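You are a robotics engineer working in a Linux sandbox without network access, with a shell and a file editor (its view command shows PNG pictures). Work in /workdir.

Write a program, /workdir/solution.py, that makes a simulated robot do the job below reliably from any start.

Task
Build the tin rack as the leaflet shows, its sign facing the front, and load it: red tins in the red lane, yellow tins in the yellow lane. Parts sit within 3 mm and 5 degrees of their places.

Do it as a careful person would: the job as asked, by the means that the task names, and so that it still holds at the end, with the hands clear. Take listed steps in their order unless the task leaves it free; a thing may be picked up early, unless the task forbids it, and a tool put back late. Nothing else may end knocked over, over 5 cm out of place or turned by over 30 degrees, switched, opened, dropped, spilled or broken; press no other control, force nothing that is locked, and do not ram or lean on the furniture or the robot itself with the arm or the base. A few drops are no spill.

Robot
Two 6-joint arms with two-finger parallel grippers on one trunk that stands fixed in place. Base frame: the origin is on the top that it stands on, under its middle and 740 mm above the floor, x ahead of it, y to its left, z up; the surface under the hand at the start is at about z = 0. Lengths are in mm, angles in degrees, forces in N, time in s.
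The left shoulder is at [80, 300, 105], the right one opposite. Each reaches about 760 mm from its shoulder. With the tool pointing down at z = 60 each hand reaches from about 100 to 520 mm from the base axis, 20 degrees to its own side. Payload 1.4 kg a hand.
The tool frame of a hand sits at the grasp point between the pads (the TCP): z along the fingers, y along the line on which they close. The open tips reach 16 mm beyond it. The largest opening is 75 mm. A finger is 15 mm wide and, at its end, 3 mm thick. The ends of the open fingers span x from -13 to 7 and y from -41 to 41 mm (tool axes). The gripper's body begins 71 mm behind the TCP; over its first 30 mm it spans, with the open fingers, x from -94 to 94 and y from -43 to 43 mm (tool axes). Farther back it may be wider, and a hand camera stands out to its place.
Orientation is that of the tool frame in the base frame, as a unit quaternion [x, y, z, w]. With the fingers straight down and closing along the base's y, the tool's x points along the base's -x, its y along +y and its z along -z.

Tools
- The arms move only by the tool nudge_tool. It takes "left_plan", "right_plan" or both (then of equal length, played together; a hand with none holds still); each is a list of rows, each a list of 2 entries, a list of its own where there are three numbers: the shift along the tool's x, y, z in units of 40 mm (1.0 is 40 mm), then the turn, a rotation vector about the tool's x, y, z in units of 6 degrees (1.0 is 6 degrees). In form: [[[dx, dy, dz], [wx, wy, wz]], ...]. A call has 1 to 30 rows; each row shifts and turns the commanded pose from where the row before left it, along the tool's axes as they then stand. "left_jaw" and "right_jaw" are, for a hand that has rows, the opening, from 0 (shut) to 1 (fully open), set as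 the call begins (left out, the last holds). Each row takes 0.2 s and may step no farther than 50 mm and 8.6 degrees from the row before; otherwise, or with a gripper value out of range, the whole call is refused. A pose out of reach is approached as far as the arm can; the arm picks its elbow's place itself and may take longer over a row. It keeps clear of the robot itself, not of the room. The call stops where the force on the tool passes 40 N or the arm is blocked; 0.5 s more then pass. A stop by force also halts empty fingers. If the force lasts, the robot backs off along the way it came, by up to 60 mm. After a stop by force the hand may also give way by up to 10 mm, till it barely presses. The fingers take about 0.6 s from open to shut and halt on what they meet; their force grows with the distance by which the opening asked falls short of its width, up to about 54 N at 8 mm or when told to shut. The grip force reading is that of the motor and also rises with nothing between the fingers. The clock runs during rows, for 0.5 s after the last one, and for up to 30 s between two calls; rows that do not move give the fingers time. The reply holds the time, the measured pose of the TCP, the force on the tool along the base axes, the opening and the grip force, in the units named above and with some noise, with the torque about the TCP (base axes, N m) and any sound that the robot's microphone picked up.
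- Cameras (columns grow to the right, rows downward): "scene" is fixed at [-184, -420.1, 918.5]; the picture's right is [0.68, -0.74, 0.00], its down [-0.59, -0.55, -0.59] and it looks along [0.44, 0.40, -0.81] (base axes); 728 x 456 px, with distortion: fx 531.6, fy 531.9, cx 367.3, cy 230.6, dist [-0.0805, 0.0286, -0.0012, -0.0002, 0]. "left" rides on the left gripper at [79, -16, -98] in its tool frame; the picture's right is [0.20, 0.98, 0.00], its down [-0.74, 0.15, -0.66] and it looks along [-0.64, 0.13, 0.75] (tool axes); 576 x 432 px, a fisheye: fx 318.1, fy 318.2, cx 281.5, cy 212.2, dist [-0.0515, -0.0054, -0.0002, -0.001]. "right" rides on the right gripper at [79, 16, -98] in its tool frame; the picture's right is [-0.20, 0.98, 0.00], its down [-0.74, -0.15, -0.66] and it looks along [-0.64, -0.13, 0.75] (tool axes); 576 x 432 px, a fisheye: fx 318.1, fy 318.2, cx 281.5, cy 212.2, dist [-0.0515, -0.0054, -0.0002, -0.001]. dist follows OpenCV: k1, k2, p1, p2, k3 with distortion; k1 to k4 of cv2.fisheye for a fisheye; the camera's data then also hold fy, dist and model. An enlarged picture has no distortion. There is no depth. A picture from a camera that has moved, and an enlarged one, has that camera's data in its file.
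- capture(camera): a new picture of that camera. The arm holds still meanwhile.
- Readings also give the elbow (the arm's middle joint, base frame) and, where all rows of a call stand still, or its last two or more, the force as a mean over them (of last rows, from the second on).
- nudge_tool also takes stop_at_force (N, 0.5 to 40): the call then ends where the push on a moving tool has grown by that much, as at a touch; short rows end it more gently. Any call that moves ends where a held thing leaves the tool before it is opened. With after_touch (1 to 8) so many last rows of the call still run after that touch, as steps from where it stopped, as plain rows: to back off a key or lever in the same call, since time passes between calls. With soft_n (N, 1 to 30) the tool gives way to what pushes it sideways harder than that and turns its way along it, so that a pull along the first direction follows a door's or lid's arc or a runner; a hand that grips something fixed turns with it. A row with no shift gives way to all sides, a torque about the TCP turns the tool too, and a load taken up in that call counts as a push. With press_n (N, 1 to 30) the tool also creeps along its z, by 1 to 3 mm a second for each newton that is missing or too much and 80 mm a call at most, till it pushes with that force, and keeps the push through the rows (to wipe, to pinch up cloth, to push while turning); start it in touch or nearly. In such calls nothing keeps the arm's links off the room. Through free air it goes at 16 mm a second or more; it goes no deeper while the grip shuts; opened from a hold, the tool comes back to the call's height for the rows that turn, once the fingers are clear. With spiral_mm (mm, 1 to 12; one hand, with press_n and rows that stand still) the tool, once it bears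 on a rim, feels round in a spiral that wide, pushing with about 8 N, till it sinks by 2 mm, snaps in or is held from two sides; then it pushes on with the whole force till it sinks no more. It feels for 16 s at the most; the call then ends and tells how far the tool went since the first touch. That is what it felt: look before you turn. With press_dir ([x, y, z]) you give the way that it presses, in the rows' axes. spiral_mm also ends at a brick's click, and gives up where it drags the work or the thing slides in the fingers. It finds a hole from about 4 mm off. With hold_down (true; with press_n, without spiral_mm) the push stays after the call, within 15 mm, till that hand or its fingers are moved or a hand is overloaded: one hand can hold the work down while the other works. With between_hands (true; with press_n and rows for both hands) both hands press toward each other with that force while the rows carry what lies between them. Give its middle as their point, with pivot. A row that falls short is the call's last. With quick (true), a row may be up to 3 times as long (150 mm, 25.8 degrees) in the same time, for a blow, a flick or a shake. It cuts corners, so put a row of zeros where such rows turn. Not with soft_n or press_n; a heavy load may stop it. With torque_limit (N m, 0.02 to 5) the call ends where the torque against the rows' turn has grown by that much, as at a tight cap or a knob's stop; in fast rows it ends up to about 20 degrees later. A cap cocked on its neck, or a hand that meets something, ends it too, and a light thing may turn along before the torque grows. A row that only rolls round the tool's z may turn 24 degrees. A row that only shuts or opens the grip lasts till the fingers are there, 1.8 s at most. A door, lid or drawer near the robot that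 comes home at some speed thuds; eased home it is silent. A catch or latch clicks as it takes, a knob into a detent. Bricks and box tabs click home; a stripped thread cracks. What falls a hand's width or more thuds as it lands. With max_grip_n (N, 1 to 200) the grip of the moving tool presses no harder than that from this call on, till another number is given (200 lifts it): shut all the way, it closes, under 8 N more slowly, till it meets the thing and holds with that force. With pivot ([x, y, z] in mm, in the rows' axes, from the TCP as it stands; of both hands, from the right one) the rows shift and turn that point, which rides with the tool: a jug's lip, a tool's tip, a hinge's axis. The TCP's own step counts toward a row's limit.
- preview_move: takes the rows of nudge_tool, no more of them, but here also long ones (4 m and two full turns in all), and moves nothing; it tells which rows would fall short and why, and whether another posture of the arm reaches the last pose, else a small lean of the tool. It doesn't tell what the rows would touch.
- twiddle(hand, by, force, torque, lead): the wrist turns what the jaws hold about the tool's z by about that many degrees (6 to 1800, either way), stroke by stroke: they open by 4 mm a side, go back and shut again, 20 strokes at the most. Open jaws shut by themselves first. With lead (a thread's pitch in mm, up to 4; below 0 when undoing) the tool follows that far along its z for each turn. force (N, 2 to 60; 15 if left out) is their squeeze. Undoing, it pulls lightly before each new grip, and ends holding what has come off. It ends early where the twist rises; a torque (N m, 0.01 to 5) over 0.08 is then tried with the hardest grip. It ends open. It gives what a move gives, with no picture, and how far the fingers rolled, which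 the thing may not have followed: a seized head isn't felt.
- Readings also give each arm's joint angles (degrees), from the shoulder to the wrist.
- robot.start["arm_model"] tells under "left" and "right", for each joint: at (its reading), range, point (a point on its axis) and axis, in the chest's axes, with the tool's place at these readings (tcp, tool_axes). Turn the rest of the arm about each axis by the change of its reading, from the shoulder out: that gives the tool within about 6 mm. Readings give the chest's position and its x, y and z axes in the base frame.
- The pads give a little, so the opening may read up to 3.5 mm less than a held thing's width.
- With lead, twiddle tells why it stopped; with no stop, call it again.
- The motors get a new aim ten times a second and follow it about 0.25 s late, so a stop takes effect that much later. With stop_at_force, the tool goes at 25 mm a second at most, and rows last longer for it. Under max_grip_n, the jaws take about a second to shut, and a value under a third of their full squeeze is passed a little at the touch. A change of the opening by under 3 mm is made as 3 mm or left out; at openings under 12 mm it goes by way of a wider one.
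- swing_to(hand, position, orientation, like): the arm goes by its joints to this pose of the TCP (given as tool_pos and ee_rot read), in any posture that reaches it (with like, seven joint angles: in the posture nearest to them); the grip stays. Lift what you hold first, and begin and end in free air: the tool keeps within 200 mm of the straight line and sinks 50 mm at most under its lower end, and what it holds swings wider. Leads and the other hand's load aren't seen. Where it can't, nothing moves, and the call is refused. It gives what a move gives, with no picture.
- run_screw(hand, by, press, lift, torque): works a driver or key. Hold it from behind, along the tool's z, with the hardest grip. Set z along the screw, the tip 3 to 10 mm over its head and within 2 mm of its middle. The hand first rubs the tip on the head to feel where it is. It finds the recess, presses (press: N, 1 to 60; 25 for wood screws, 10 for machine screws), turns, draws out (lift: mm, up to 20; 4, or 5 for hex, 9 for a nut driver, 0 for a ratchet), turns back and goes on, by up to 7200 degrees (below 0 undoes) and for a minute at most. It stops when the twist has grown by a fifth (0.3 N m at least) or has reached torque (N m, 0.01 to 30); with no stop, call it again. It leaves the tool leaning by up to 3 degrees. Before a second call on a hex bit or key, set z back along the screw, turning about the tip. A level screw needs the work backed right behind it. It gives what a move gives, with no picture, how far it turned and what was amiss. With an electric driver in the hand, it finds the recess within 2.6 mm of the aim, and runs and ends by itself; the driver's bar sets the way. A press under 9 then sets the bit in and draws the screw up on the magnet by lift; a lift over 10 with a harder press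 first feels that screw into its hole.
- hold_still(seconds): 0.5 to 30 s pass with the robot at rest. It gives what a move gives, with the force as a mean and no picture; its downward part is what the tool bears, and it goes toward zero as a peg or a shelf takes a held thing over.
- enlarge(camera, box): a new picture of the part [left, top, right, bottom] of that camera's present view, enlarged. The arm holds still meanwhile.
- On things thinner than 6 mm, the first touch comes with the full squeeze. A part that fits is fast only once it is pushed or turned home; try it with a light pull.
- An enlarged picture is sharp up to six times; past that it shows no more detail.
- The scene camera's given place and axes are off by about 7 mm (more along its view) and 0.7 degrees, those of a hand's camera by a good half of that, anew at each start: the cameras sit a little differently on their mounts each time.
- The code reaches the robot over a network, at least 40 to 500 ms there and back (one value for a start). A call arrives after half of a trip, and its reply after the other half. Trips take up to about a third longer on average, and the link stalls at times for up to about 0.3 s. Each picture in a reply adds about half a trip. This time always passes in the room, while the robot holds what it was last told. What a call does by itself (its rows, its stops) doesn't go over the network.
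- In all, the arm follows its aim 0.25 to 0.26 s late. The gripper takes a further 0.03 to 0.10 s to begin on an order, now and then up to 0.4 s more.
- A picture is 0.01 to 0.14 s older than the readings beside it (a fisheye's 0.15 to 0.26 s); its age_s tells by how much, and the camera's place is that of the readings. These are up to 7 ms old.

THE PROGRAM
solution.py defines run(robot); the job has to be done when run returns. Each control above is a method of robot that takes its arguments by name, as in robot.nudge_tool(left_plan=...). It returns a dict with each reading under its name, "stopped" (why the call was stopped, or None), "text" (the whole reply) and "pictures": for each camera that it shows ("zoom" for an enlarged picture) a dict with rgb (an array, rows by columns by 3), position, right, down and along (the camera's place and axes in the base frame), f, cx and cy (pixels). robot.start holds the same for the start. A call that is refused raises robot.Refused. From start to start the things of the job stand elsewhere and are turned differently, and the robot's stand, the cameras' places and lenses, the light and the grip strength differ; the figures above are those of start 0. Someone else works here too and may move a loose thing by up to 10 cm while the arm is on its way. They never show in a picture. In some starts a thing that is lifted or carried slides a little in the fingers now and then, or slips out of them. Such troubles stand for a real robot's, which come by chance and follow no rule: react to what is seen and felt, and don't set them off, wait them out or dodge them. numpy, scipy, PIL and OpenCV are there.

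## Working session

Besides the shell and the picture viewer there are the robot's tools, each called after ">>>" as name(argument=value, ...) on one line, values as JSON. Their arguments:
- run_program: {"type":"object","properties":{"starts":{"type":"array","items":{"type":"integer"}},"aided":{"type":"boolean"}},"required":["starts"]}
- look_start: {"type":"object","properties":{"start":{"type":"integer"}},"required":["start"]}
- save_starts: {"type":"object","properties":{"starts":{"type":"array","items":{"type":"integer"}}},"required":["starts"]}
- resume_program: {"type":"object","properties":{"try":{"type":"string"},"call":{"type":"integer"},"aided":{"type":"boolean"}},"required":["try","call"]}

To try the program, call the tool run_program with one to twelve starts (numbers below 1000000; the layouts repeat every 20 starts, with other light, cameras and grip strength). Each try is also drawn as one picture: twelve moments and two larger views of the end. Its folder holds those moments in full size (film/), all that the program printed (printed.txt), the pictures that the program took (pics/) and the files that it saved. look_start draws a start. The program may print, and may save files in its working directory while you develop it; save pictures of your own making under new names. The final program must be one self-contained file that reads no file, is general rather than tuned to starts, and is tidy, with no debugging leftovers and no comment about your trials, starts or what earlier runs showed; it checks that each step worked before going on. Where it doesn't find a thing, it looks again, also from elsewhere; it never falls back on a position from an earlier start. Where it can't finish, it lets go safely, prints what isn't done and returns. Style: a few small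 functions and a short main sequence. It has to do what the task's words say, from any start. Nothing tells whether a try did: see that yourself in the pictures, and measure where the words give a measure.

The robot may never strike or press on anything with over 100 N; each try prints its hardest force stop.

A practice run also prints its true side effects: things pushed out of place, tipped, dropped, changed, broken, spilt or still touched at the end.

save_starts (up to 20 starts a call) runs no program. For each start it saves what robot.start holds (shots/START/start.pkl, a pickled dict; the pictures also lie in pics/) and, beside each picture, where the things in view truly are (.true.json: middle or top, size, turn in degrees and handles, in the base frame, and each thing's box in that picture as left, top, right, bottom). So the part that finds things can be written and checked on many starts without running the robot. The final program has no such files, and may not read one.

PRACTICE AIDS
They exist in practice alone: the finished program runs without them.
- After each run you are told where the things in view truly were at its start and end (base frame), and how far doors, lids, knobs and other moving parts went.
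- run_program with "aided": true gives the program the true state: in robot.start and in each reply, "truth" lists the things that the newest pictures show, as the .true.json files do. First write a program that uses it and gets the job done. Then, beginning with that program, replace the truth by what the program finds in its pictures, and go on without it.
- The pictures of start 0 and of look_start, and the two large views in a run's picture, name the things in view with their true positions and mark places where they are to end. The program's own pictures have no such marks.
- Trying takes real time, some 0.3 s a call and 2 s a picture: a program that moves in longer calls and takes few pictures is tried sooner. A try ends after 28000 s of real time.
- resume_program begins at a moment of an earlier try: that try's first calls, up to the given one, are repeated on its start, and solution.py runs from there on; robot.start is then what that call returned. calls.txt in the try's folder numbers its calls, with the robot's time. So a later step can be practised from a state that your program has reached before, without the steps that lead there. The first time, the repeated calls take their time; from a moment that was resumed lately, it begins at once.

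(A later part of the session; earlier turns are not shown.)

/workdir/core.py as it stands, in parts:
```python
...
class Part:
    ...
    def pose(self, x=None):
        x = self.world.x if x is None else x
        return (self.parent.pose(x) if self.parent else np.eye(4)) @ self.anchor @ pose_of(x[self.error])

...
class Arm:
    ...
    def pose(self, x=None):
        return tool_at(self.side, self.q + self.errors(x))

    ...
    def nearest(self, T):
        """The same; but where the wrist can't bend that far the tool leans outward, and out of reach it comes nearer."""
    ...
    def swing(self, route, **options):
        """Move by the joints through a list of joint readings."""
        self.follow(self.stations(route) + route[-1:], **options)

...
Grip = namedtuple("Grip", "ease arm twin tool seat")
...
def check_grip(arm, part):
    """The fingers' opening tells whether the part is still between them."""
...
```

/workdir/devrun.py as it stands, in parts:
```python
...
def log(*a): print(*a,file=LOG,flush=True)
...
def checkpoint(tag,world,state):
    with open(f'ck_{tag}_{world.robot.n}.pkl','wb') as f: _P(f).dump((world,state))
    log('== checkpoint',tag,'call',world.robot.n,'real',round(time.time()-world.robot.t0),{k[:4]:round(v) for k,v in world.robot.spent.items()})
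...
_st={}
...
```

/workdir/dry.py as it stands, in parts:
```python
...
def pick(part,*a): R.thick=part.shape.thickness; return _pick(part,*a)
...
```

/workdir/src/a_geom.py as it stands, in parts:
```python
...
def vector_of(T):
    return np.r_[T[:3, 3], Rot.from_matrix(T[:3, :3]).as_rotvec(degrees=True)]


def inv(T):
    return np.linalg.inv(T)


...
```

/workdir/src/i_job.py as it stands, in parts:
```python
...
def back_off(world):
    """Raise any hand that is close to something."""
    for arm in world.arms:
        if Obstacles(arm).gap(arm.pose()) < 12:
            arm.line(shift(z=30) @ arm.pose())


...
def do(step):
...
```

```bash
cd /workdir; cat src/g_look.py src/i_job.py
```

```text
# ---------------------------------------------------------------- finding things

FROM_ABOVE = {BASE: ([(0, 200, 244)], TOP), KIT: ([(-69, 196, 12), (-23, 196, 12)], 38), RAMP: ([(0, 152, 36)], 24),
              TINS["red"]: ([(0, 64, 52)], 42), TINS["yellow"]: ([(0, 64, 52)], 42)}
LEVELS = {RAMP: 4, TINS["red"]: 36, TINS["yellow"]: 36}
DOUBTS = {RAMP: (7, 7, 5, 3, 3, 5), TINS["red"]: (7, 7, 1, 0.01, 0.5, 5), TINS["yellow"]: (7, 7, 1, 0.01, 0.5, 5)}
ON_TABLE, NUDGED = (8, 8, 0.2, 0.05, 0.05, 4), ((6, 6, 3, 3, 3, 5),)
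TABLE_VIEWS = [(330, -200), (300, -380), (500, -330), (220, -150), (300, 60), (300, 300)]


def look_at(arm, point, distance, swing=0.0, steep=15.0):
    bearing = own_bearing(arm, point) + swing
    for spread, margin, share in ((20, 40, 1), (35, 25, 0.9), (70, 25, 0.8), (180, 20, 0.7)):
        for _, q in vantages(arm, point, share * distance, bearing, steep, spread, margin):
            return travel(arm, q, opening=75)
    raise Mishap("no view of that place")


def own_bearing(arm, point):
    return np.degrees(np.arctan2(*(point - SHOULDER[arm.side])[1::-1]))


def locate(arm, picture, part, guesses, sigmas):
    """Take the best fit from some guesses for the part's pose, if it is a good one."""
    world, best = arm.world, None
    for guess in guesses:
        part.put(guess, sigmas)
        fit = world.measure(arm, picture, part)
        best = max(best or (fit, guess), (fit, guess), key=lambda option: merit(option[0]))
    part.known = sound(best[0], 0.68) and best[0].cover > 0.75
    if part.known:
        part.put(best[1], np.multiply(sigmas, (5, 5, 1, 1, 1, 3)))
        world.learn(arm, part, best[0])
    return part.known


def spot(arm, picture, parts):
    """Find in one picture as many as show of some like parts that aren't known yet."""
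    world, shape = arm.world, parts[0].shape
    level = LEVELS.get(shape, 0)
    for T in sightings(picture, arm.camera(), world.blockers(arm, None), shape.colour, *FROM_ABOVE[shape]):
        missing = [part for part in parts if not part.known]
        taken = [part for part in world.parts if part.known and part.shape is shape]
        if missing and all(np.linalg.norm((part.pose() - T)[:2, 3]) > 30 for part in taken):
            middle = shift(y=-np.mean([patch[0] for patch in FROM_ABOVE[shape][0]]), z=level)
            guesses = [T @ inv(middle) @ shift(z=level) @ turn(Z, yaw) @ middle for yaw in (0, 180)]
            locate(arm, picture, missing[0], guesses, DOUBTS.get(shape, ON_TABLE))


def views(world, places, arm=None):
    """Pictures of the places from above, then again from other sides, each with the arm that took it."""
    for swing, place in product((0, 50, -50), places):
        point = np.array([*place, 20.0])
        eye = arm or min((one for one in world.arms if not one.load), key=lambda one: np.linalg.norm(point - SHOULDER[one.side]))
        with suppress(Mishap):
            make_way(eye.other, point)
            look_at(eye, point, 400, swing)
            yield eye, eye.snap()


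def search(arm, groups, places):
    """Look round till all parts of the groups are found."""
    for _, picture in views(arm.world, places, arm):
        for parts in groups:
            if not all(part.known for part in parts):
                spot(arm, picture, parts)
        missing = {part.shape.name for parts in groups for part in parts if not part.known}
        if not missing:
            return
    raise Mishap("not all the parts are found")


def study(arm, part, swings, distance=340.0):
    """Look at a part from several sides, which also tells the arm's errors."""
    for swing in swings:
        with suppress(Mishap):
            make_way(arm.other, part.pose()[:3, 3])
            look_at(arm, part.pose()[:3, 3], distance, swing, 28)
            arm.world.see(arm, arm.snap(), part)


def make_way(arm, *points):
    """Take an arm out to its own side, if it is near one of the points."""
    side = np.sign(SHOULDER[arm.side][1])
    out = max([300] + [side * point[1] + 230 for point in points])
    if side * arm.pose()[1, 3] < out - 20:
        travel(arm, arm.nearest(shift(340, side * out, 170) @ DOWN))


def find_again(part):
    """Look for a part that has gone missing: where it was last, then all over the table."""
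    world, last = part.world, part.pose()[:2, 3]
    places = [last] + sorted(np.array(TABLE_VIEWS), key=lambda place: np.linalg.norm(place - last))[:5]
    for i, (eye, picture) in enumerate(views(world, places)):
        part.known = i == 0 and world.see(eye, picture, part, 0.7, NUDGED)
        if not part.known and part.shape in FROM_ABOVE:
            spot(eye, picture, [part])
        if part.known:
            return
    raise Mishap(f"the {part.shape.name} can't be found")


def survey(world):
    """Find the base and all the parts."""
    left, right = world.arms
    for arm in world.arms:
        world.see(arm, arm.lens, arm)
        arm.line(arm.pose() @ shift(60, 0, -35), 30)
        arm.feel_friction()
    base, kit = Part(world, BASE), Part(world, KIT)
    world.base = base
    search(left, [[base]], [(320, 60), (330, -10), (330, 130)])
    study(left, base, (40, -40))
    search(left, [[kit]], [(x, base.pose()[1, 3] + y) for x, y in ((330, 290), (290, 260), (370, 320))])
    study(left, kit, (45,), 380)
    kit.shape, plates = BARE_BOARD, [Part(world, shape) for shape, _ in PLATES]
    for plate, (_, y) in zip(plates, PLATES):
        plate.put(kit.pose() @ shift(0, y, BOARD), (0.7, 0.3, 0.1, 0.3, 0.05, 0.2), kit)
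    study(right, base, (0, -40, 40))
    ramps, reds, yellows = ([Part(world, shape) for _ in range(n)] for shape, n in ((RAMP, 2), (TINS["red"], 3), (TINS["yellow"], 3)))
    search(right, [reds, yellows, ramps], TABLE_VIEWS[:4])
    basket = apply(kit.pose(), corners((-200, 200), (165, 450), (0, 100)))
    behind = max([450, base.pose()[0, 3] + 130] + [tin.pose()[0, 3] + 50 for tin in reds])
    world.surroundings = standing_things((behind, base.pose()[1, 3])) + [hull(basket)]
    return ramps, plates[3:], plates[1:3], plates[0], reds, yellows


# ---------------------------------------------------------------- the job

ALONG = turn(Z, 90)
SLOPE = (RAMP_HIGH - RAMP_LOW) / 152
Step = namedtuple("Step", "arm part home seats")


def snug_step(arm, part, home, rests=()):
    return Step(arm, part, home, [Seat(home, 0, True)] + list(rests))


def tin_step(arm, tin, x, k):
    """Tin number k of a lane is let go a little uphill of where it will come to rest."""
    on_ramp = lambda y: shift(x, y, TOP - 5 + (RAMP_LOW + RAMP_HIGH) / 2 + SLOPE * (y - RAMP_Y) + TIN_R * np.hypot(1, SLOPE))
    y = WALL_Y - NOTCH + 3 + TIN_R + k * 2 * TIN_R / np.hypot(1, SLOPE)
    releases = product((8, 11), (0, 10, 20), (5, 9, 13)) if k == 2 else product((14, 22, 32), (0, 10), [1])
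    seats = [Seat(shift(z=high) @ on_ramp(y + spare) @ turn(X, roll), spare / 150 + high / 40, True) for spare, roll, high in releases]
    return Step(arm, tin, on_ramp(y), seats)


def leaflet(world, ramps, walls, bars, sign, reds, yellows):
    """The steps in the leaflet's order, with the parts' places in the base's frame."""
    left, right = world.arms
    rests = [Seat(shift(x, 0, TOP) @ turn(Z, yaw), 0.6 if 45 <= yaw <= 90 else 0.85, False)
             for x, yaw in product((60,), (50, 65, 120, 135, -50, -65, -120, -135, 30, 150, -30, -150))]
    steps = [snug_step(right, ramp, shift(x, RAMP_Y, TOP - 5) @ ALONG, rests) for ramp, x in zip(ramps, (-40, 40))]
    steps += [snug_step(left, wall, shift(x, WALL_Y, TOP - 8) @ ALONG) for wall, x in zip(walls, (-PITCH, 0, PITCH))]
    steps += [snug_step(left, bar, shift(0, WALL_Y + y, TOP - 8 + top - 28)) for bar, y, top in zip(bars[::-1], (NOTCH, -NOTCH), (HIGH, LOW))]
    steps += [snug_step(left, sign, shift(0, SIGN_Y, TOP - 8))]
    return steps + [tin_step(right, tin, x, k) for tins, x in ((reds, -40), (yellows, 40))
                    for k, tin in enumerate(sorted(tins, key=lambda tin: -tin.pose()[0, 3]))]


def turning_ways(base, yaw):
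    """Poses of the base, lowest first, by which it could be lifted, turned by yaw and set down between its neighbours."""
    start, obstacles = base.pose(), Obstacles(base.world.left, [base, base.world.right], floor=-99)
    turned = lambda x, y, z, share: shift(x, y, z) @ turn(Z, heading(start) + share * yaw)
    gap = lambda x, y, z, shares: min(obstacles.gap(turned(x, y, z, share), BASE.rim) for share in shares)
    home = max(product((285, 300, 315), start[1, 3] + np.arange(-50, 51, 5)), key=lambda place: gap(*place, 0, [1]))
    shares = np.linspace(0, 1, 13)
    for z in (19, 33, 55, 75):
        spot = max(product(range(200, 290, 20), home[1] + np.arange(-40, 41, 8)), key=lambda place: gap(*place, z, shares))
        way = [turned(*place, z, 0) for place in np.linspace(start[:2, 3], spot, 6)] + [turned(*spot, z, share) for share in shares]
        way += [turned(*place, z, 1) for place in np.linspace(spot, home, 6)]
        if min(obstacles.gap(T, BASE.rim) for T in way) > 7:
            yield way + [turned(*home, height, 1) for height in np.linspace(z, -2, 5)]


def turn_base(base):
    """Take the bare base by its middle rib and turn it, by a quarter or so at most, till its front is nearer the robot."""
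    wanted = wrap(-90 - heading(base.pose()))
    for yaw in (wanted,) if abs(wanted) < 110 else (wanted / 2, wanted / 2 - 180 * np.sign(wanted)):
        for way in turning_ways(base, yaw):
            tools = [shift(z=TOP + 10) @ turn(Z, side) @ DOWN for side in (90, -90)]
            room, arm, tool = max(((min(room_of(arm.joints(T @ tool)) for T in way), arm, tool)
                                   for arm, tool in product(base.world.arms, tools)), key=first)
            log("turn", yaw, way[8][:3, 3], way[-1][:3, 3], room, arm.side)
            if room > 4:
                make_way(arm.other, base.pose()[:3, 3])
                pick(base, Grip(1, arm, np.eye(4), tool, None), way[0][2, 3])
                tool = inv(base.pose()) @ arm.pose()
                arm.swing([arm.nearest(T @ tool) for T in way], touching=True)
                check_grip(arm, base)
                let_go(arm, base)
                base.put(way[-1] @ shift(z=2), ON_TABLE)
                base.known = False
                return
    raise Mishap("the base can't be turned")


def at_home(step):
    across, up = misfit(step.part, step.part.world.base.pose() @ step.home)
    log("home?", step.part.known, vector_of(inv(step.part.world.base.pose() @ step.home) @ step.part.pose()), round(across, 1), round(up, 1))
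    loose = step.part.shape.round
    return step.part.parent is step.part.world.base and across < (12 if loose else 6) and up < (5 if loose else 2.7)


def bring(step):
    """Take the step's part, unless a hand has it already, put it down and see where it has come to rest."""
    part, world = step.part, step.part.world
    if part.parent in world.arms:
        arm, tool = part.parent, inv(part.pose()) @ part.parent.pose()
        grip = Grip(0, arm, np.eye(4), tool, best_seat(Obstacles(arm, [arm.other]), part, tool, step.seats)[1])
        watch(part, grip)
    else:
        grip = choose_grip(step.arm, part, step.seats)
        watch(part, grip)
        pick(part, grip)
    arm = grip.arm
    place(arm, part, grip.seat)
    if part.shape.round:
        part.put(world.base.pose() @ step.home, (1.5, 2, 1, 0.01, 1, 1), world.base)
    if grip.seat.snug:
        part.known = behold(arm, part, NUDGED)
    else:
        part.put(world.base.pose() @ grip.seat.pose, (2, 2, 0.3, 0.2, 0.2, 1), world.base)


def back_off(world):
    """Raise any hand that is close to something."""
    for arm in world.arms:
        if Obstacles(arm).gap(arm.pose()) < 12:
            arm.line(shift(z=30) @ arm.pose())


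def advance(step):
    """Do the next thing that the step needs. True once its part is seen in its place."""
    part, base = step.part, step.part.world.base
    if not base.known:
        find_again(base)
    elif abs(wrap(heading(base.pose()) + 90)) > 22 and not any(other.parent is base for other in part.world.parts):
        turn_base(base)
    elif not part.known:
        find_again(part)
    elif at_home(step):
        return True
    else:
        bring(step)
    return False


def do(step):
    troubled = False
    for _ in range(16):
        try:
            if troubled:
                back_off(step.part.world)
            if advance(step):
                return
            troubled = False
        except Mishap as mishap:
            log("MISHAP", mishap); trouble(step, mishap)
            troubled = True
    raise Mishap("gave up")


def run(robot):
    world = World(robot)
    steps = leaflet(world, *survey(world))
    for step in steps:
        do(step)
    for arm in world.arms:
        travel(arm, arm.park)
```

```bash
cd /workdir; cat src/h_grip.py; cat devrun.py; cat lg.sh; cat build.py
```

```text
# ---------------------------------------------------------------- taking and placing

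Handling = namedtuple("Handling", "offsets tips entry slack twins")
UPRIGHT, TURNED = [np.eye(4)], [np.eye(4), turn(Z, 180)]
LEANING = [shift(z=17) @ turn(X, lean) @ shift(z=abs(lean) / 4 - 17) for lean in (0, -8, 8, -16, 16)]
ROLLED = [turn(Z, yaw) @ turn(X, roll) for yaw in (0, 180) for roll in range(-30, 31, 10)]
HANDLING = {WALL: Handling((5, -10, 20), 25, 8, 4, UPRIGHT), RAMP: Handling((12, 25, 0), 8.5, 5, 3, LEANING),
            BAR: Handling((-36, -26, -16, 16, 26, 36), 15, 28, 5, TURNED),
            SIGN: Handling((-36, -26, -16, 16, 26, 36), 15, 8, 4, UPRIGHT),
            **{tin: Handling((0, -6, 6, -12, 12), -17, 45, 14, ROLLED) for tin in TINS.values()}}
SLID = (5, 0, 10, 0, 4, 0), (10, 0, 15, 0, 20, 0)
PECKS = [(0, 0)] + [(1.5 * size * x, size * y) for size in (1, 2) for x, y in ((1, 1), (-1, -1), (1, -1), (-1, 1))]
Seat = namedtuple("Seat", "pose cost snug")
Grip = namedtuple("Grip", "ease arm twin tool seat")


def ease_of(obstacles, T, points, rise):
    """From 0 (just possible) to 1, how well the tool can be at T, rise from there and move along its fingers."""
    room = lambda U: room_of(obstacles.arm.joints(U))
    free = (min(room(T), room(shift(z=rise) @ T), room(T @ shift(z=-55)) + 15) - 3) / 8
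    return free if free < 0 else min(free, (min(obstacles.gap(T @ shift(z=-back), points) for back in (0, 20)) - 0.5) / 4, 1)


def first(option):
    return option[0]


def best_seat(obstacles, part, tool, seats):
    """How easy the easiest of the seats is with the tool at this pose on the part, and that seat."""
    points, base = hand_shape(part.shape.thickness + 5).rim, part.world.base.pose()
    return max(((ease_of(obstacles, base @ seat.pose @ tool, points, HANDLING[part.shape].entry + 7) - seat.cost, seat)
                for seat in seats), key=first)


def grips(arm, part, seats):
    """Merits and grips that suit both where the part is and one of its seats."""
    how, points = HANDLING[part.shape], hand_shape(part.shape.thickness + 18).rim
    here, there = Obstacles(arm, [arm.other]), Obstacles(arm, [arm.other, part])
    for x, tilt, side in product(how.offsets, range(-50, 51, 5), (0, 180)):
        height = how.tips + 16 * np.cos(np.radians(tilt)) + (how.tips > 0) * 7 * abs(np.sin(np.radians(tilt)))
        tool = shift(x, 0, height) @ turn(Z, side) @ DOWN @ turn(Y, tilt)
        ease, twin = max(((ease_of(here, part.pose() @ twin @ tool, points, 12) - abs(twin[1, 2]) * (2 if part.shape is RAMP else 0.5), twin)
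                          for twin in how.twins), key=first)
        if ease > -0.5:
            other, seat = best_seat(there, part, tool, seats)
            cost = abs(tilt) / 100 + abs(x - max(how.offsets[0], 0)) / 100
            yield min(ease, other) + 0.2 * (ease + other) - cost, Grip(min(ease, other), arm, twin, tool, seat)


def choose_grip(arm, part, seats):
    """The best grip of this arm or, where that is poor, of the other one."""
    options = list(grips(arm, part, seats))
    if not options or max(options, key=first)[1].ease < 0.2:
        options += [(merit - 0.2, grip) for merit, grip in grips(arm.other, part, seats)]
    grip = max(options, key=first, default=(0, None))[1]
    if grip is None or grip.ease < -0.5:
        raise Mishap(f"there is no way to grip the {part.shape.name}")
    log("grip", part.shape.name, round(grip.ease, 2), grip.tool[:3, 3], grip.tool[:3, 2], grip.twin[1, :3], vector_of(grip.seat.pose), grip.arm.side)
    return grip


def check_grip(arm, part):
    """The fingers' opening tells whether the part is still between them."""
    if abs(arm.opening + 1 - part.shape.thickness) > 2.6 or arm.opening < 0.8:
        part.put(part.pose(), np.ones(6))
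        part.known = False
        arm.jaw(min(part.shape.thickness + 22, 73))
        raise Mishap(f"the {part.shape.name} is not between the fingers")


def pick(part, grip, lift=50):
    """Take the part, looking on the way in that it is still there, and lift it clear."""
    world, arm = part.world, grip.arm
    goal = lambda back: part.pose() @ grip.twin @ grip.tool @ shift(z=-back)
    travel(arm, arm.nearest(goal(60)), opening=min(part.shape.thickness + 22, 73))
    part.doubt((1.5, 1.5, 0.5, 0, 0, 0.5))
    for back, least in ((22, 0.6), (0, 0.5)):
        if not world.see(arm, arm.snap(), part, least, NUDGED):
            part.known = False
            raise Mishap(f"the {part.shape.name} is not where it was")
        arm.line(goal(back), 12)
    arm.jaw(0)
    off = vector_of(inv(goal(0)) @ arm.pose()) * (1, 0, 1, 0, 1, 0)
    part.put(arm.pose() @ inv(grip.tool @ pose_of(off)), (2, 0.6, 2, 0.7, 1.5, 0.7), arm)
    check_grip(arm, part)
    arm.line(shift(z=lift) @ arm.pose(), 12)
    check_grip(arm, part)


def blur_of(lens, camera, shape, T, solids):
    """How unsure, in mm, a picture from that camera pose would leave a shape at T."""
    M = inv(camera) @ T
    edges = seen_edges(lens, shape, M, [(inv(camera) @ U, planes, margin) for U, planes, margin in solids if planes is not shape.solids[0]])
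    J = edge_motion(lens, M, edges)[3] * np.linalg.norm(M[:3, 3]) / 300 if len(edges) else np.zeros((0, 6))
    return np.sqrt(np.diag(inv(J.T @ J + 0.1 * np.eye(6))) @ (1, 1, 1, 1, 1, 1))


def watch(part, grip):
    """Bring the free hand out of the way, to where its camera will best see the rack and the part over its seat."""
    world, arm, eye, base = part.world, grip.arm, grip.arm.other, part.world.base.pose()
    T, tool = shift(z=HANDLING[part.shape].entry / 2) @ base @ grip.seat.pose, grip.tool
    if part.shape.round:
        return make_way(eye, T[:3, 3], part.pose()[:3, 3])
    hand = hand_shape(part.shape.thickness)
    solids = [(other.pose(), planes, 0.0) for other in world.parts if other.known and other is not part for planes in other.shape.solids]
    solids += [(T @ tool, planes, 1.5) for planes in hand.solids]
    solids += [(np.eye(4), planes, 0.0) for planes in limbs(arm.side, joints_for(arm.side, T @ tool)[0])]
    ends = [np.vstack([apply(shift(z=z) @ U @ tool, hand.rim) for z in (0, 70)]) for U in (T, part.pose() @ grip.twin)]
    busy = [hull(points) for points in ends + [np.vstack(ends)]]

    def cost(q):
        pose = tool_at(eye.side, q + eye.errors())
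        gaps = [(apply(pose, eye.shape.rim) @ planes[:, :3].T + planes[:, 3]).max(1).min() for planes in busy]
        if min(gaps[:2]) < 25:
            return 99 - min(gaps[:2])
        fingers = [(pose, planes, 1.5) for planes in hand_shape(75).solids]
        blur = sum(blur_of(eye.lens, pose @ eye.mount, shape, U, solids + fingers) for shape, U in ((part.shape, T), (BASE, base)))
        return np.log(blur) + max(0, 100 - gaps[2]) / 40

    point = apply(base, (0, 0, 45))
    options = [(cost(eye.q) - 0.15, eye.q)]
    for good, distance, aside in ((0.9, 390, 10), (3, 420, 28), (4, 480, 28)):
        if min(options, key=first)[0] > good:
            views = list(vantages(eye, point, distance, own_bearing(eye, point), 45, 55, 40, aside))
            options += [(cost(q) + extra / 10, q) for extra, q in views[::len(views) // 70 + 1]]
    best = min(options, key=first)
    log("watch", round(np.exp(best[0]), 2), best[1])
    if best[1] is not eye.q:
        travel(eye, best[1], opening=75)


def built(world, *shapes):
    return [part for part in world.parts if part.shape in shapes and part.parent is world.base]


def overlook(eye, part, own=False):
    """A picture of the rack and a part, by the hand that handles it or the watching one. It tells where the rack is."""
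    world, base = eye.world, eye.world.base
    picture = eye.snap(None if own else np.vstack([apply(thing.pose(), thing.shape.rim) for thing in (base, part)]))
    marks = built(world, WALL, BAR) if part.shape.round else built(world, WALL) if part.shape is BAR else []
    seen = [world.see(eye, picture, base, 0.75) if own else world.see(eye, picture, base, doubts=((3, 3, 0, 0, 0, 2),))]
    seen += [world.see(eye, picture, mark, 0.7) for mark in marks]
    if not any(seen) and own == part.shape.round:
        base.known = False
        raise Mishap("the rack is not where it was")
    return picture


def behold(arm, part, doubts, both=False):
    """Measure a part against the rack: a tin by the arm's own camera, other parts by the other arm's first."""
    seen = False
    for eye in (arm,) if part.shape.round else (arm.other, arm):
        if both or not seen:
            seen = arm.world.see(eye, overlook(eye, part, eye is arm), part, doubts=() if seen else doubts) or seen
    return seen


def check_held(arm, part, both=False):
    check_grip(arm, part)
    part.doubt((1, 0, 1, 0, 0.7, 0))
    if not behold(arm, part, SLID, both):
        raise Mishap(f"the {part.shape.name} in the hand can't be made out")


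def target(part, seat):
    """The seat's pose in the robot's frame; that of a bar or a tin is moved over as far as the walls lean."""
    base = part.world.base.pose()
    tops = [apply(inv(base) @ wall.pose(), (seat.pose[1, 3] - WALL_Y, 0, LOW))[0] for wall in built(part.world, WALL)]
    lean = np.mean(tops) if part.shape is BAR else np.median(tops) if part.shape.round else 0
    return base @ shift(lean) @ seat.pose


def misfit(part, T):
    """How far any point of the part is from where it would be at the pose T: across, and upward."""
    off = apply(part.pose(), part.shape.rim) - apply(T, part.shape.rim)
    return np.linalg.norm(off[:, :2], axis=1).max(), off[:, 2].max()


def way_down(arm, part, seat, offset=(0, 0), clearance=6):
    """Joint readings that lower the held part from over its seat to a little below it."""
    tool, top = inv(part.pose()) @ arm.pose(), HANDLING[part.shape].entry + clearance
    T = target(part, seat) @ shift(*offset) @ tool
    return [arm.nearest(shift(z=height) @ T) for height in np.linspace(top, -3, round(top / 4) + 2)]


def line_up(arm, part, seat, offset):
    """Hover with the part just over its seat till the cameras agree. Gives the way down from there."""
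    way = way_down(arm, part, seat, offset)
    for _ in range(3):
        arm.hover(way[0])
        check_held(arm, part, both=True)
        better = way_down(arm, part, seat, offset)
        change = arm.apart(arm.q, better[0])
        log("change", round(change, 2))
        if change < 0.9 and arm.apart(way[0], better[0]) < 1.2:
            return way
        way = better
        if change < 3:
            break
    arm.hover(way[0])
    return way


def lower(arm, way):
    """Go down by stages, and stop where the readings show that the load is caught."""
    for i in range(1, len(way), 4):
        arm.swing(way[i:i + 4], touching=True)
        if (tool_at(arm.side, arm.q) - tool_at(arm.side, arm.aim))[2, 3] > 5:
            return


def let_go(arm, part):
    arm.jaw(part.shape.thickness + (7 if part.shape.round else 10))
    part.put(part.pose(), (1.5, 1.5, 1.5, 1, 1, 0.7), None if part.shape is BASE else arm.world.base)
    arm.line(arm.pose() @ shift(z=-55))


def insert(arm, part, seat):
    """Try the seat, each time a little to another side, till the part is seen to be in."""
    slack = HANDLING[part.shape].slack
    for offset in PECKS:
        if best_seat(Obstacles(arm, [arm.other]), part, inv(part.pose()) @ arm.pose(), [seat])[0] + seat.cost < -0.8:
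            raise Mishap(f"the {part.shape.name} has turned in the fingers")
        for wall in built(arm.world, WALL):
            wall.doubt((0, 0, 0, 0.4, 0, 0))
        way = line_up(arm, part, seat, offset)
        log("entry", offset, vector_of(inv(shift(z=HANDLING[part.shape].entry) @ target(part, seat)) @ part.pose()), "lean", (inv(arm.world.base.pose() @ seat.pose) @ target(part, seat))[0, 3].round(1))
        lower(arm, way)
        log("felt", vector_of(inv(target(part, seat)) @ part.pose()), round(misfit(part, target(part, seat))[1], 1))
        arm.world.base.doubt((0.5, 0.5, 0, 0, 0, 0.2))
        if misfit(part, target(part, seat))[1] < slack + 2:
            check_held(arm, part)
            log("seen", vector_of(inv(target(part, seat)) @ part.pose()), round(misfit(part, target(part, seat))[1], 1))
            if misfit(part, target(part, seat))[1] < slack:
                return
    raise Mishap(f"the {part.shape.name} doesn't go in")


def place(arm, part, seat):
    """Carry the held part to its seat, put it in and let go."""
    travel(arm, way_down(arm, part, seat, clearance=25)[0], 35)
    check_held(arm, part)
    if seat.snug:
        insert(arm, part, seat)
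    else:
        arm.swing(way_down(arm, part, seat)[:-1], touching=True)
    let_go(arm, part)
# ---- development helpers (never in the final file)
import pickle, time
np.set_printoptions(precision=2,suppress=True,linewidth=170)
LOG=open('log.txt','w')
def log(*a): print(*a,file=LOG,flush=True)
def truth_pose(t):
    n=t['name']; c=np.array(t['centre'],float); yaw=t['yaw']; z0=t['foot_top_z'][0]
    if n=='tin rack base': return BASE, shift(c[0],c[1],z0)@turn(Z,yaw)
    if n=='lane wall': return WALL, shift(c[0],c[1],z0)@turn(Z,yaw+90)
    if n=='cross bar': return BAR, shift(c[0],c[1],z0)@turn(Z,yaw)
    if n=='rack sign': return SIGN, shift(c[0],c[1],z0)@turn(Z,yaw)
    if n=='lane ramp': return RAMP, shift(c[0],c[1],c[2]-16)@turn(Z,yaw+90)
    if n=='tomato paste tin': return TINS['red'], shift(*c)@turn(Z,yaw)
    if n=='chilli paste tin': return TINS['yellow'], shift(*c)@turn(Z,yaw)
    return None,None
_n=[0,None,None,0]
_measure=World.measure
_init=Picture.__init__
def _pinit(self,data):
    _init(self,data); self.data=data
Picture.__init__=_pinit
def _m(self,eye,picture,thing):
    guess,cov=self.expect(eye,thing); bl=self.blockers(eye,thing)
    t0=time.process_time()
    f=_measure(self,eye,picture,thing)
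    if _n[1] is not picture:
        _n[0]+=1; _n[1]=picture; _n[3]=0
        im=cv2.resize(picture.data['rgb'][...,::-1],None,fx=1.5,fy=1.5,interpolation=cv2.INTER_CUBIC)
        _n[2]=(255*(im/255.)**0.7).astype(np.uint8)
    e=seen_edges(picture,thing.shape,f.pose,bl)
    for u,v in picture.project(apply(f.pose,e[:,:3])):
        cv2.circle(_n[2],(int((u+0.5)*24-8),int((v+0.5)*24-8)),9,(0,255,0) if f.share>=0.6 else (0,0,255),-1,cv2.LINE_AA,4)
    cv2.imwrite(f'o{_n[0]:03d}.jpg',_n[2],[1,88])
    pickle.dump(dict(pic=picture.data,name=thing.shape.name,guess=guess,cov=cov,blockers=bl,pose=f.pose,opening=eye.opening),open(f'm{_n[0]:03d}_{_n[3]}.pkl','wb')); _n[3]+=1
    log(f'  o{_n[0]:03d} {eye.side[0]} {thing.shape.name:10s} {f.share:.2f}/{f.support:.2f}/{f.count} d',vector_of(inv(guess)@f.pose),'s',np.sqrt(np.diag(cov)),f'{time.process_time()-t0:.1f}s')
    return f
World.measure=_m
class Spy:
    def __init__(s,robot): s.r=robot; s.n=0; s.spent={}; s.t0=time.time(); s.start=robot.start; s.Refused=robot.Refused
    def __getattr__(s,name):
        f=getattr(s.r,name)
        def call(**k):
            t0=time.time(); r=f(**k); s.n+=1; s.spent[name]=s.spent.get(name,0)+time.time()-t0
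            if 'time' in r and name not in('capture','enlarge'): s.last=r
            if 'truth' in r: s.truth=r['truth']
            if name not in('capture','enlarge','preview_move'):
                side='left' if 'left_plan' in k else 'right'
                o={a:(np.round(b,1).tolist() if not isinstance(b,str) else b) for a,b in k.items() if 'plan' not in a}
                extra=' '.join(l for l in r['text'].split('\n') if l.split(':')[0] not in s.start and 'mean force' not in l and 'joints allow' not in l)
                log(f"#{s.n} {r['time']:.0f}s {side[0]} {len(k.get(side+'_plan',[]))} {o or ''} p",np.array(r[side+'_tool_pos']).round(1),'f',np.array(r.get(side+'_mean force',r[side+'_wrist_force'])).round(),'q',np.array(r[side+'_joint angles'])[[0,1,3,4,5,6]].round().astype(int),'g',r[side+'_finger_gap'],r['stopped'] or '',extra[:300])
            return r
        return call

# ---- checkpoints
import copyreg, os, glob, io
def _shape_named(n,o): return hand_shape(o) if n=='hand' else globals()[n]if n in globals() else TINS[n]
class _P(pickle.Pickler):
    def persistent_id(s,o):
        if isinstance(o,Spy): return ('robot',0)
        if isinstance(o,Shape):
            for n,v in list(globals().items())+list(TINS.items()):
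                if v is o: return (n,0)
            return ('hand',75)
def checkpoint(tag,world,state):
    with open(f'ck_{tag}_{world.robot.n}.pkl','wb') as f: _P(f).dump((world,state))
    log('== checkpoint',tag,'call',world.robot.n,'real',round(time.time()-world.robot.t0),{k[:4]:round(v) for k,v in world.robot.spent.items()})
def restore(path,robot):
    class U(pickle.Unpickler):
        def persistent_load(s,k): return robot if k[0]=='robot' else _shape_named(*k)
        def find_class(s,m,n): return globals()[n] if n in('World','Arm','Part','Picture','Step','Seat') else super().find_class(m,n)
    world,state=U(open(path,'rb')).load()
    for a in world.arms: a.shape=hand_shape(round(a.opening*2)/2)
    return world,state
import sys as _sys, types as _types
_mod=_types.ModuleType('devsol'); _sys.modules['devsol']=_mod
for _c in (World,Arm,Part,Picture): _c.__module__='devsol'; setattr(_mod,_c.__name__,_c)
_st={}
def trouble(step,mishap):
    _st['n']+=1; _st['all']+=1; print('  step',_st['k'],'call',_st['world'].robot.n,mishap)
    checkpoint(f"{_st['k']}m{_st['n']}",_st['world'],(_st['found'],_st['k']))
    if _st['n']>=_st['cfg'].get('mishaps',4): raise KeyboardInterrupt
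def run(robot):
    robot=Spy(robot)
    cfg=eval(open('/workdir/cfg.txt').read())
    if cfg.get('resume'):
        path=glob.glob('/workdir/runs/%s*/ck_%s_*.pkl'%cfg['resume'])[0]
        world,(found,k0)=restore(path,robot); robot.n=int(path.split('_')[-1][:-4])
    else:
        world=World(robot); found=survey(world); k0=0
        for p in world.parts: log(p.shape.name,vector_of(p.pose()))
    steps=leaflet(world,*found); _st.update(world=world,found=found,cfg=cfg,all=0)
    try:
        for k,step in enumerate(steps):
            if k0<=k<cfg.get('until',99) and k not in cfg.get('skip',()):
                _st.update(k=k,n=0); checkpoint(k,world,(found,k)); do(step)
    except (KeyboardInterrupt,Mishap) as e: print('STOPPED at step',k,e); return
    checkpoint(min(cfg.get('until',99),len(steps)),world,(found,cfg.get('until',99)))
    if 'until' not in cfg:
        for arm in world.arms: travel(arm,arm.park)
    print('done, real',round(time.time()-robot.t0))
#!/bin/bash
# lg.sh RUNPREFIX FROM TO : compact log
D=$(ls -d /workdir/runs/$1* | tail -1)
sed -n "${2:-1},${3:-\$}p" $D/log.txt | grep -v "^#.* g [0-9.]* *$" | sed 's/ s \[.*//; s/  */ /g; s/np.float64//g; s/array//g' | cut -c1-${4:-200}
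import sys,glob
parts=sorted(f for f in glob.glob('/workdir/src/[a-x]_*.py'))
s=''.join(open(f).read() for f in parts)
open('/workdir/core.py','w').write(s)
for extra in sys.argv[1:]: s+='\n'+open(extra).read()
open('/workdir/solution.py','w').write(s)
```

```bash
cd /workdir; ls runs/024_start35 runs/024_start35/film; cat runs/024_start35/printed.txt | tail -30; cut -c1-260 runs/024_start35/log.txt | tail -70
```

```text
runs/024_start35:
calls.txt
ck_0_45.pkl
ck_0m1_54.pkl
ck_0m2_59.pkl
ck_0m3_65.pkl
ck_0m4_65.pkl
film
film.png
log.txt
m001_0.pkl
m002_0.pkl
m003_0.pkl
m003_1.pkl
m004_0.pkl
m005_0.pkl
m006_0.pkl
m006_1.pkl
m007_0.pkl
m008_0.pkl
m009_0.pkl
m010_0.pkl
m011_0.pkl
m011_1.pkl
m011_10.pkl
m011_11.pkl
m011_12.pkl
m011_13.pkl
m011_14.pkl
m011_15.pkl
m011_16.pkl
m011_17.pkl
m011_18.pkl
m011_19.pkl
m011_2.pkl
m011_20.pkl
m011_21.pkl
m011_22.pkl
m011_23.pkl
m011_3.pkl
m011_4.pkl
m011_5.pkl
m011_6.pkl
m011_7.pkl
m011_8.pkl
m011_9.pkl
m012_0.pkl
m012_1.pkl
m012_10.pkl
m012_11.pkl
m012_12.pkl
m012_13.pkl
m012_2.pkl
m012_3.pkl
m012_4.pkl
m012_5.pkl
m012_6.pkl
m012_7.pkl
m012_8.pkl
m012_9.pkl
m013_0.pkl
m013_1.pkl
m014_0.pkl
m015_0.pkl
m016_0.pkl
m016_1.pkl
m017_0.pkl
o001.jpg
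o002.jpg
o003.jpg
o004.jpg
o005.jpg
o006.jpg
o007.jpg
o008.jpg
o009.jpg
o010.jpg
o011.jpg
o012.jpg
o013.jpg
o014.jpg
o015.jpg
o016.jpg
o017.jpg
pics
printed.txt
solution.py

runs/024_start35/film:
00_0s.png
01_6s.png
02_17s.png
03_22s.png
04_38s.png
05_44s.png
06_58s.png
07_64s.png
08_76s.png
09_82s.png
10_95s.png
11_95s.png
  step 0 call 54 stopped in row 28 (right hand): the held thing left the tool; the commanded pose is now the measured one
  step 0 call 59 the ramp is not where it was
  step 0 call 65 there is no clear way
  step 0 call 65 there is no clear way
STOPPED at step 0 
sign [346.61 195.46   9.08   0.01   0.04  -0.02]
cross bar [346.63 241.46   9.09   0.01   0.04  -0.02]
cross bar [346.65 287.46   9.1    0.01   0.04  -0.02]
wall [346.67 333.46   9.11   0.01   0.04  -0.02]
wall [346.69 379.46   9.12   0.01   0.04  -0.02]
wall [346.71 425.46   9.12   0.01   0.04  -0.02]
ramp [ 337.79 -346.16    8.66   -0.17    0.41   -0.68]
ramp [ 461.19 -455.29    5.28    4.88   -1.35   58.22]
red tin [ 344.22 -163.09   36.02   -0.06    0.05   89.28]
red tin [ 432.6  -163.82   35.7     0.01    0.01  -90.39]
red tin [ 255.61 -161.5    35.89   -0.06    0.06   89.45]
yellow tin [ 254.44 -260.47   36.28   -0.02    0.02   89.35]
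yellow tin [ 342.78 -265.39   35.99    0.01   -0.01   89.38]
yellow tin [ 428.09 -269.61   35.97    0.01   -0.01   89.14]
== checkpoint 0 call 45 real 81 {'nudg': 32, 'prev': 10, 'capt': 25}
turn -94.14744707299279 [200.   40.7  19. ] [300.   24.7  -2. ] 18.098329433811955 right
#47 64s r 13 {'right_jaw': 0.9} p [291.   32.4  93.2] f [-2. -4. -1.] q [ 59  37  62  79  90 -35] g 67.0  
  o014 r base       1.00/1.00/475 d [-0.24  0.81  2.98  0.3   0.09  0.04] s [2.72 2.78 2.76 0.44 0.36 0.64] 0.1s
#49 66s r 4  p [290.   36.   58.5] f [-0. -1.  1.] q [ 59  38  69  71  89 -34] g 67.0  
  o015 r base       1.00/1.00/446 d [-1.23 -0.1  -0.28 -0.03  0.19  0.02] s [1.07 1.42 1.19 0.29 0.22 0.12] 0.1s
#51 68s r 3  p [289.5  35.6  35.6] f [-0.  0.  1.] q [ 59  39  73  67  89 -34] g 67.0  
#52 69s r 3 {'right_jaw': 0.0} p [290.9  35.5  35.1] f [-0. -1.  0.] q [ 59  39  73  67  90 -34] g 44.6  
#53 70s r 3  p [291.3  34.4  36.9] f [ -2.  -3. -11.] q [ 59  40  71  68  90 -35] g 44.6  
#54 76s r 30  p [199.1  53.5  64.5] f [ 0. -0. -0.] q [63 28 83 66 88 49] g 0.0 stopped in row 28 (right hand): the held thing left the tool; the commanded pose is now the measured one stopped in row 28 (right hand): the held thing left the tool; the commanded
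SYNC time: 76.2
left_tool_pos: [339.1, 302.5, 171.7]
left_ee_rot: [-0.023, 0.999, 0.013, 0.018]
left_wrist_force: [-1.1, 0.6, -0.6]
left_wrist_torque: [0.0, -0.02, 0.01]
left_finger_gap: 75.0
left_finger_force: 0.1
left_joint angles: [0.0, 10.2, 0.0, 82.4, 85.3, 91.4, 2.6]
left_elbow: [126.9, 300.0, 364.8]
right_tool_pos: [199.1, 53.5, 64.5]
right_ee_rot: [-0.121, 0.992, 0.029, 0.004]
right_wrist_force: [0.1, -0.2, -0.2]
right_wrist_torque: [0.03, -0.05, 0.03]
right_finger_gap: 0.0
right_finger_force: 44.0
right_joint angles: [62.8, 28.1, 0.0, 83.2, 65.7, 88.5, 49.0]
right_elbow: [125.9, -171.9, 337.8]
right joints allow a turn about the tool's z of: [70.0, -170.0]
chest position: [-0.1, -0.0, 105.1]
chest axes: [[1.0, 0.0, 0.0], [0.0, 1.0, 0.0], [0.0, 0.0, 1.0]]
stopped in row 28 (right hand): the held thing left the tool; the commanded pose is now the measured one [ 62.47  27.07  86.98  64.1    0.93 -59.42] [ 62.86  28.07  83.18  65.74   1.48 -48.99]
MISHAP stopped in row 28 (right hand): the held thing left the tool; the commanded pose is now the measured one
== checkpoint 0m1 call 54 real 107 {'nudg': 52, 'prev': 11, 'capt': 29}
home? True [  26.91 -453.13  -27.29   -1.53    0.67  -15.36] 473.9 -35.9
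grip ramp 1.0 [12.   0.  24.5] [ 0.  0. -1.] [0. 1. 0.] [-40.    5.5  16.    0.    0.   90. ] right
watch 9.17 [   0.4   -39.65  111.54   81.58  -41.2  -105.46]
#56 82s l 20 {'left_jaw': 1.0} p [237.2 223.9 245.5] f [0. 1. 2.] q [   0  -41  112   81   49 -105] g 75.0  
#58 86s r 17 {'right_jaw': 0.7} p [ 358.3 -340.5   95. ] f [ 2. -0.  2.] q [-7 15 94 69 90 -5] g 55.5  
  o016 r ramp       0.00/0.00/0 d [ 0.  0.  0.  0. -0. -0.] s [3.36 2.97 2.63 2.17 1.27 0.73] 0.0s
  o016 r ramp       0.00/0.00/0 d [ 0.  0.  0.  0. -0. -0.] s [6.88 6.69 3.99 3.71 3.26 5.05] 0.0s
MISHAP the ramp is not where it was
== checkpoint 0m2 call 59 real 119 {'nudg': 58, 'prev': 14, 'capt': 31}
#60 88s r 3  p [ 358.1 -340.2  123.8] f [-1.  1. -2.] q [-7 15 88 76 90 -5] g 55.5  
#62 90s r 9  p [ 347.3 -572.5  175.7] f [-4.  3. -3.] q [-40  29  56  85  89 -39] g 55.5  
#64 95s l 20 {'left_jaw': 1.0} p [ 283.4 -178.3  236.5] f [-1.  4. -2.] q [ 75  29  56  57 108 -88] g 75.0  
  o017 l ramp       0.98/0.94/169 d [ 4.87  2.29  7.82 -0.93 -0.05  0.61] s [4.78 4.19 6.05 2.25 1.21 0.78] 0.1s
home? True [ -22.88  205.26 -124.19    4.7     7.5    -0.25] 193.7 -133.2
grip ramp 1.0 [12.    0.   25.47] [ 0.17  0.   -0.98] [0. 1. 0.] [-40.    5.5  16.    0.    0.   90. ] right
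watch 3.23 [-74.81  29.39  56.32  57.38  17.25 -88.56]
MISHAP there is no clear way
== checkpoint 0m3 call 65 real 132 {'nudg': 65, 'prev': 15, 'capt': 33}
home? True [ -22.88  205.26 -124.19    4.7     7.5    -0.25] 193.7 -133.2
grip ramp 1.0 [12.    0.   25.47] [ 0.17  0.   -0.98] [0. 1. 0.] [-40.    5.5  16.    0.    0.   90. ] right
watch 3.23 [-74.81  29.39  56.32  57.38  17.25 -88.56]
MISHAP there is no clear way
== checkpoint 0m4 call 65 real 135 {'nudg': 65, 'prev': 15, 'capt': 33}
```

View /workdir/runs/024_start35/film.png

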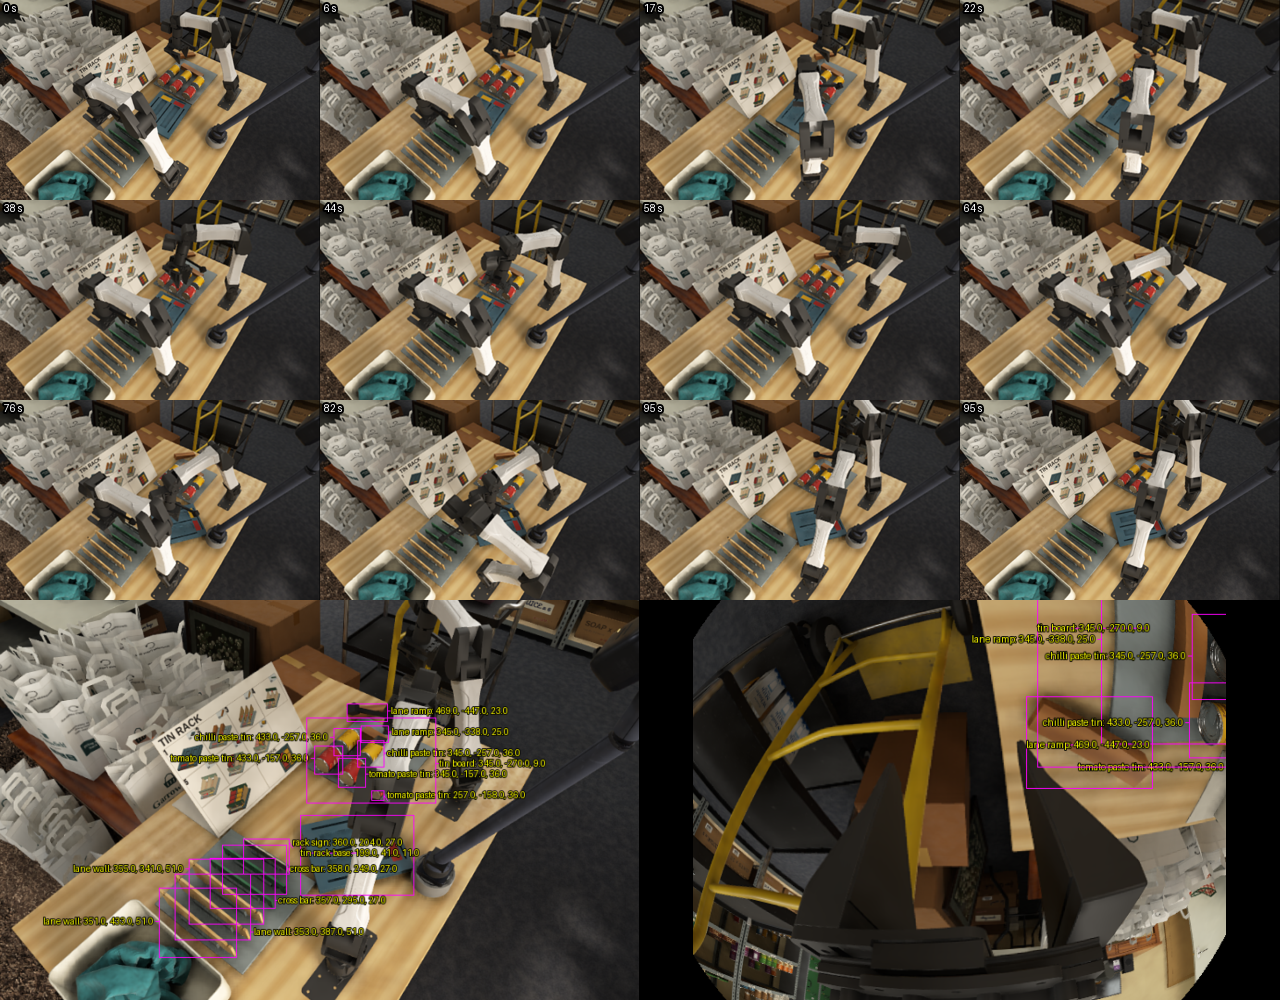

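```bash
cd /workdir; python3 - <<'E'
import re
p='src/i_job.py'; s=open(p).read()
s=s.replace('''    for z in (19, 33, 55, 75):''','''    for z in (26, 38, 55, 75):''')
s=s.replace('''                pick(base, Grip(1, arm, np.eye(4), tool, None), way[0][2, 3])
                tool = inv(base.pose()) @ arm.pose()
                arm.swing([arm.nearest(T @ tool) for T in way], touching=True)
                check_grip(arm, base)
''','''                pick(base, Grip(1, arm, np.eye(4), tool, None), way[0][2, 3] + 10)
                path = [arm.nearest(T @ inv(base.pose()) @ arm.pose()) for T in way[:1] * 5 + way]
                for i in range(0, len(path), 5):
                    arm.swing(path[i:i + 5], touching=i + 5 >= len(path))
                    log("base", vector_of(base.pose()), arm.sag)
                check_grip(arm, base)
''')
s=s.replace('''    """Raise any hand that is close to something."""
    for arm in world.arms:
''','''    """Note any load that is lost, and raise any hand that is close to something."""
    for arm in world.arms:
        if arm.load:
            with suppress(Mishap):
                check_grip(arm, arm.load)
''')
open(p,'w').write(s)
p='devrun.py'; s=open(p).read()
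s=s.replace('''                _st.update(k=k,n=0); checkpoint(k,world,(found,k)); do(step)
''','''                _st.update(k=k,n=0); checkpoint(k,world,(found,k))
                try: do(step)
                except KeyboardInterrupt:
                    back_off(world)
                    if any(a.load for a in world.arms) or _st['all']>=9 or not world.base.known: raise
                    print('SKIPPED step',k)
''')
open(p,'w').write(s)
E
python3 build.py devrun.py; cat cfg.txt; cat dryall.sh; python3 dry.py 15 7 2>&1 | tail -5
```

```text
{}
export OMP_NUM_THREADS=1 OPENBLAS_NUM_THREADS=1
timeout 560 python3 dry.py 15,0,1,2,3,4,5,6,7,8 > /tmp/d1.txt 2>&1 &
timeout 560 python3 dry.py 9,10,11,12,13,14,16,17,18,19 > /tmp/d2.txt 2>&1; wait; cat /tmp/d1.txt /tmp/d2.txt | uniq
15 ok sim 490 calls 212 pics 107 cpu 18
```

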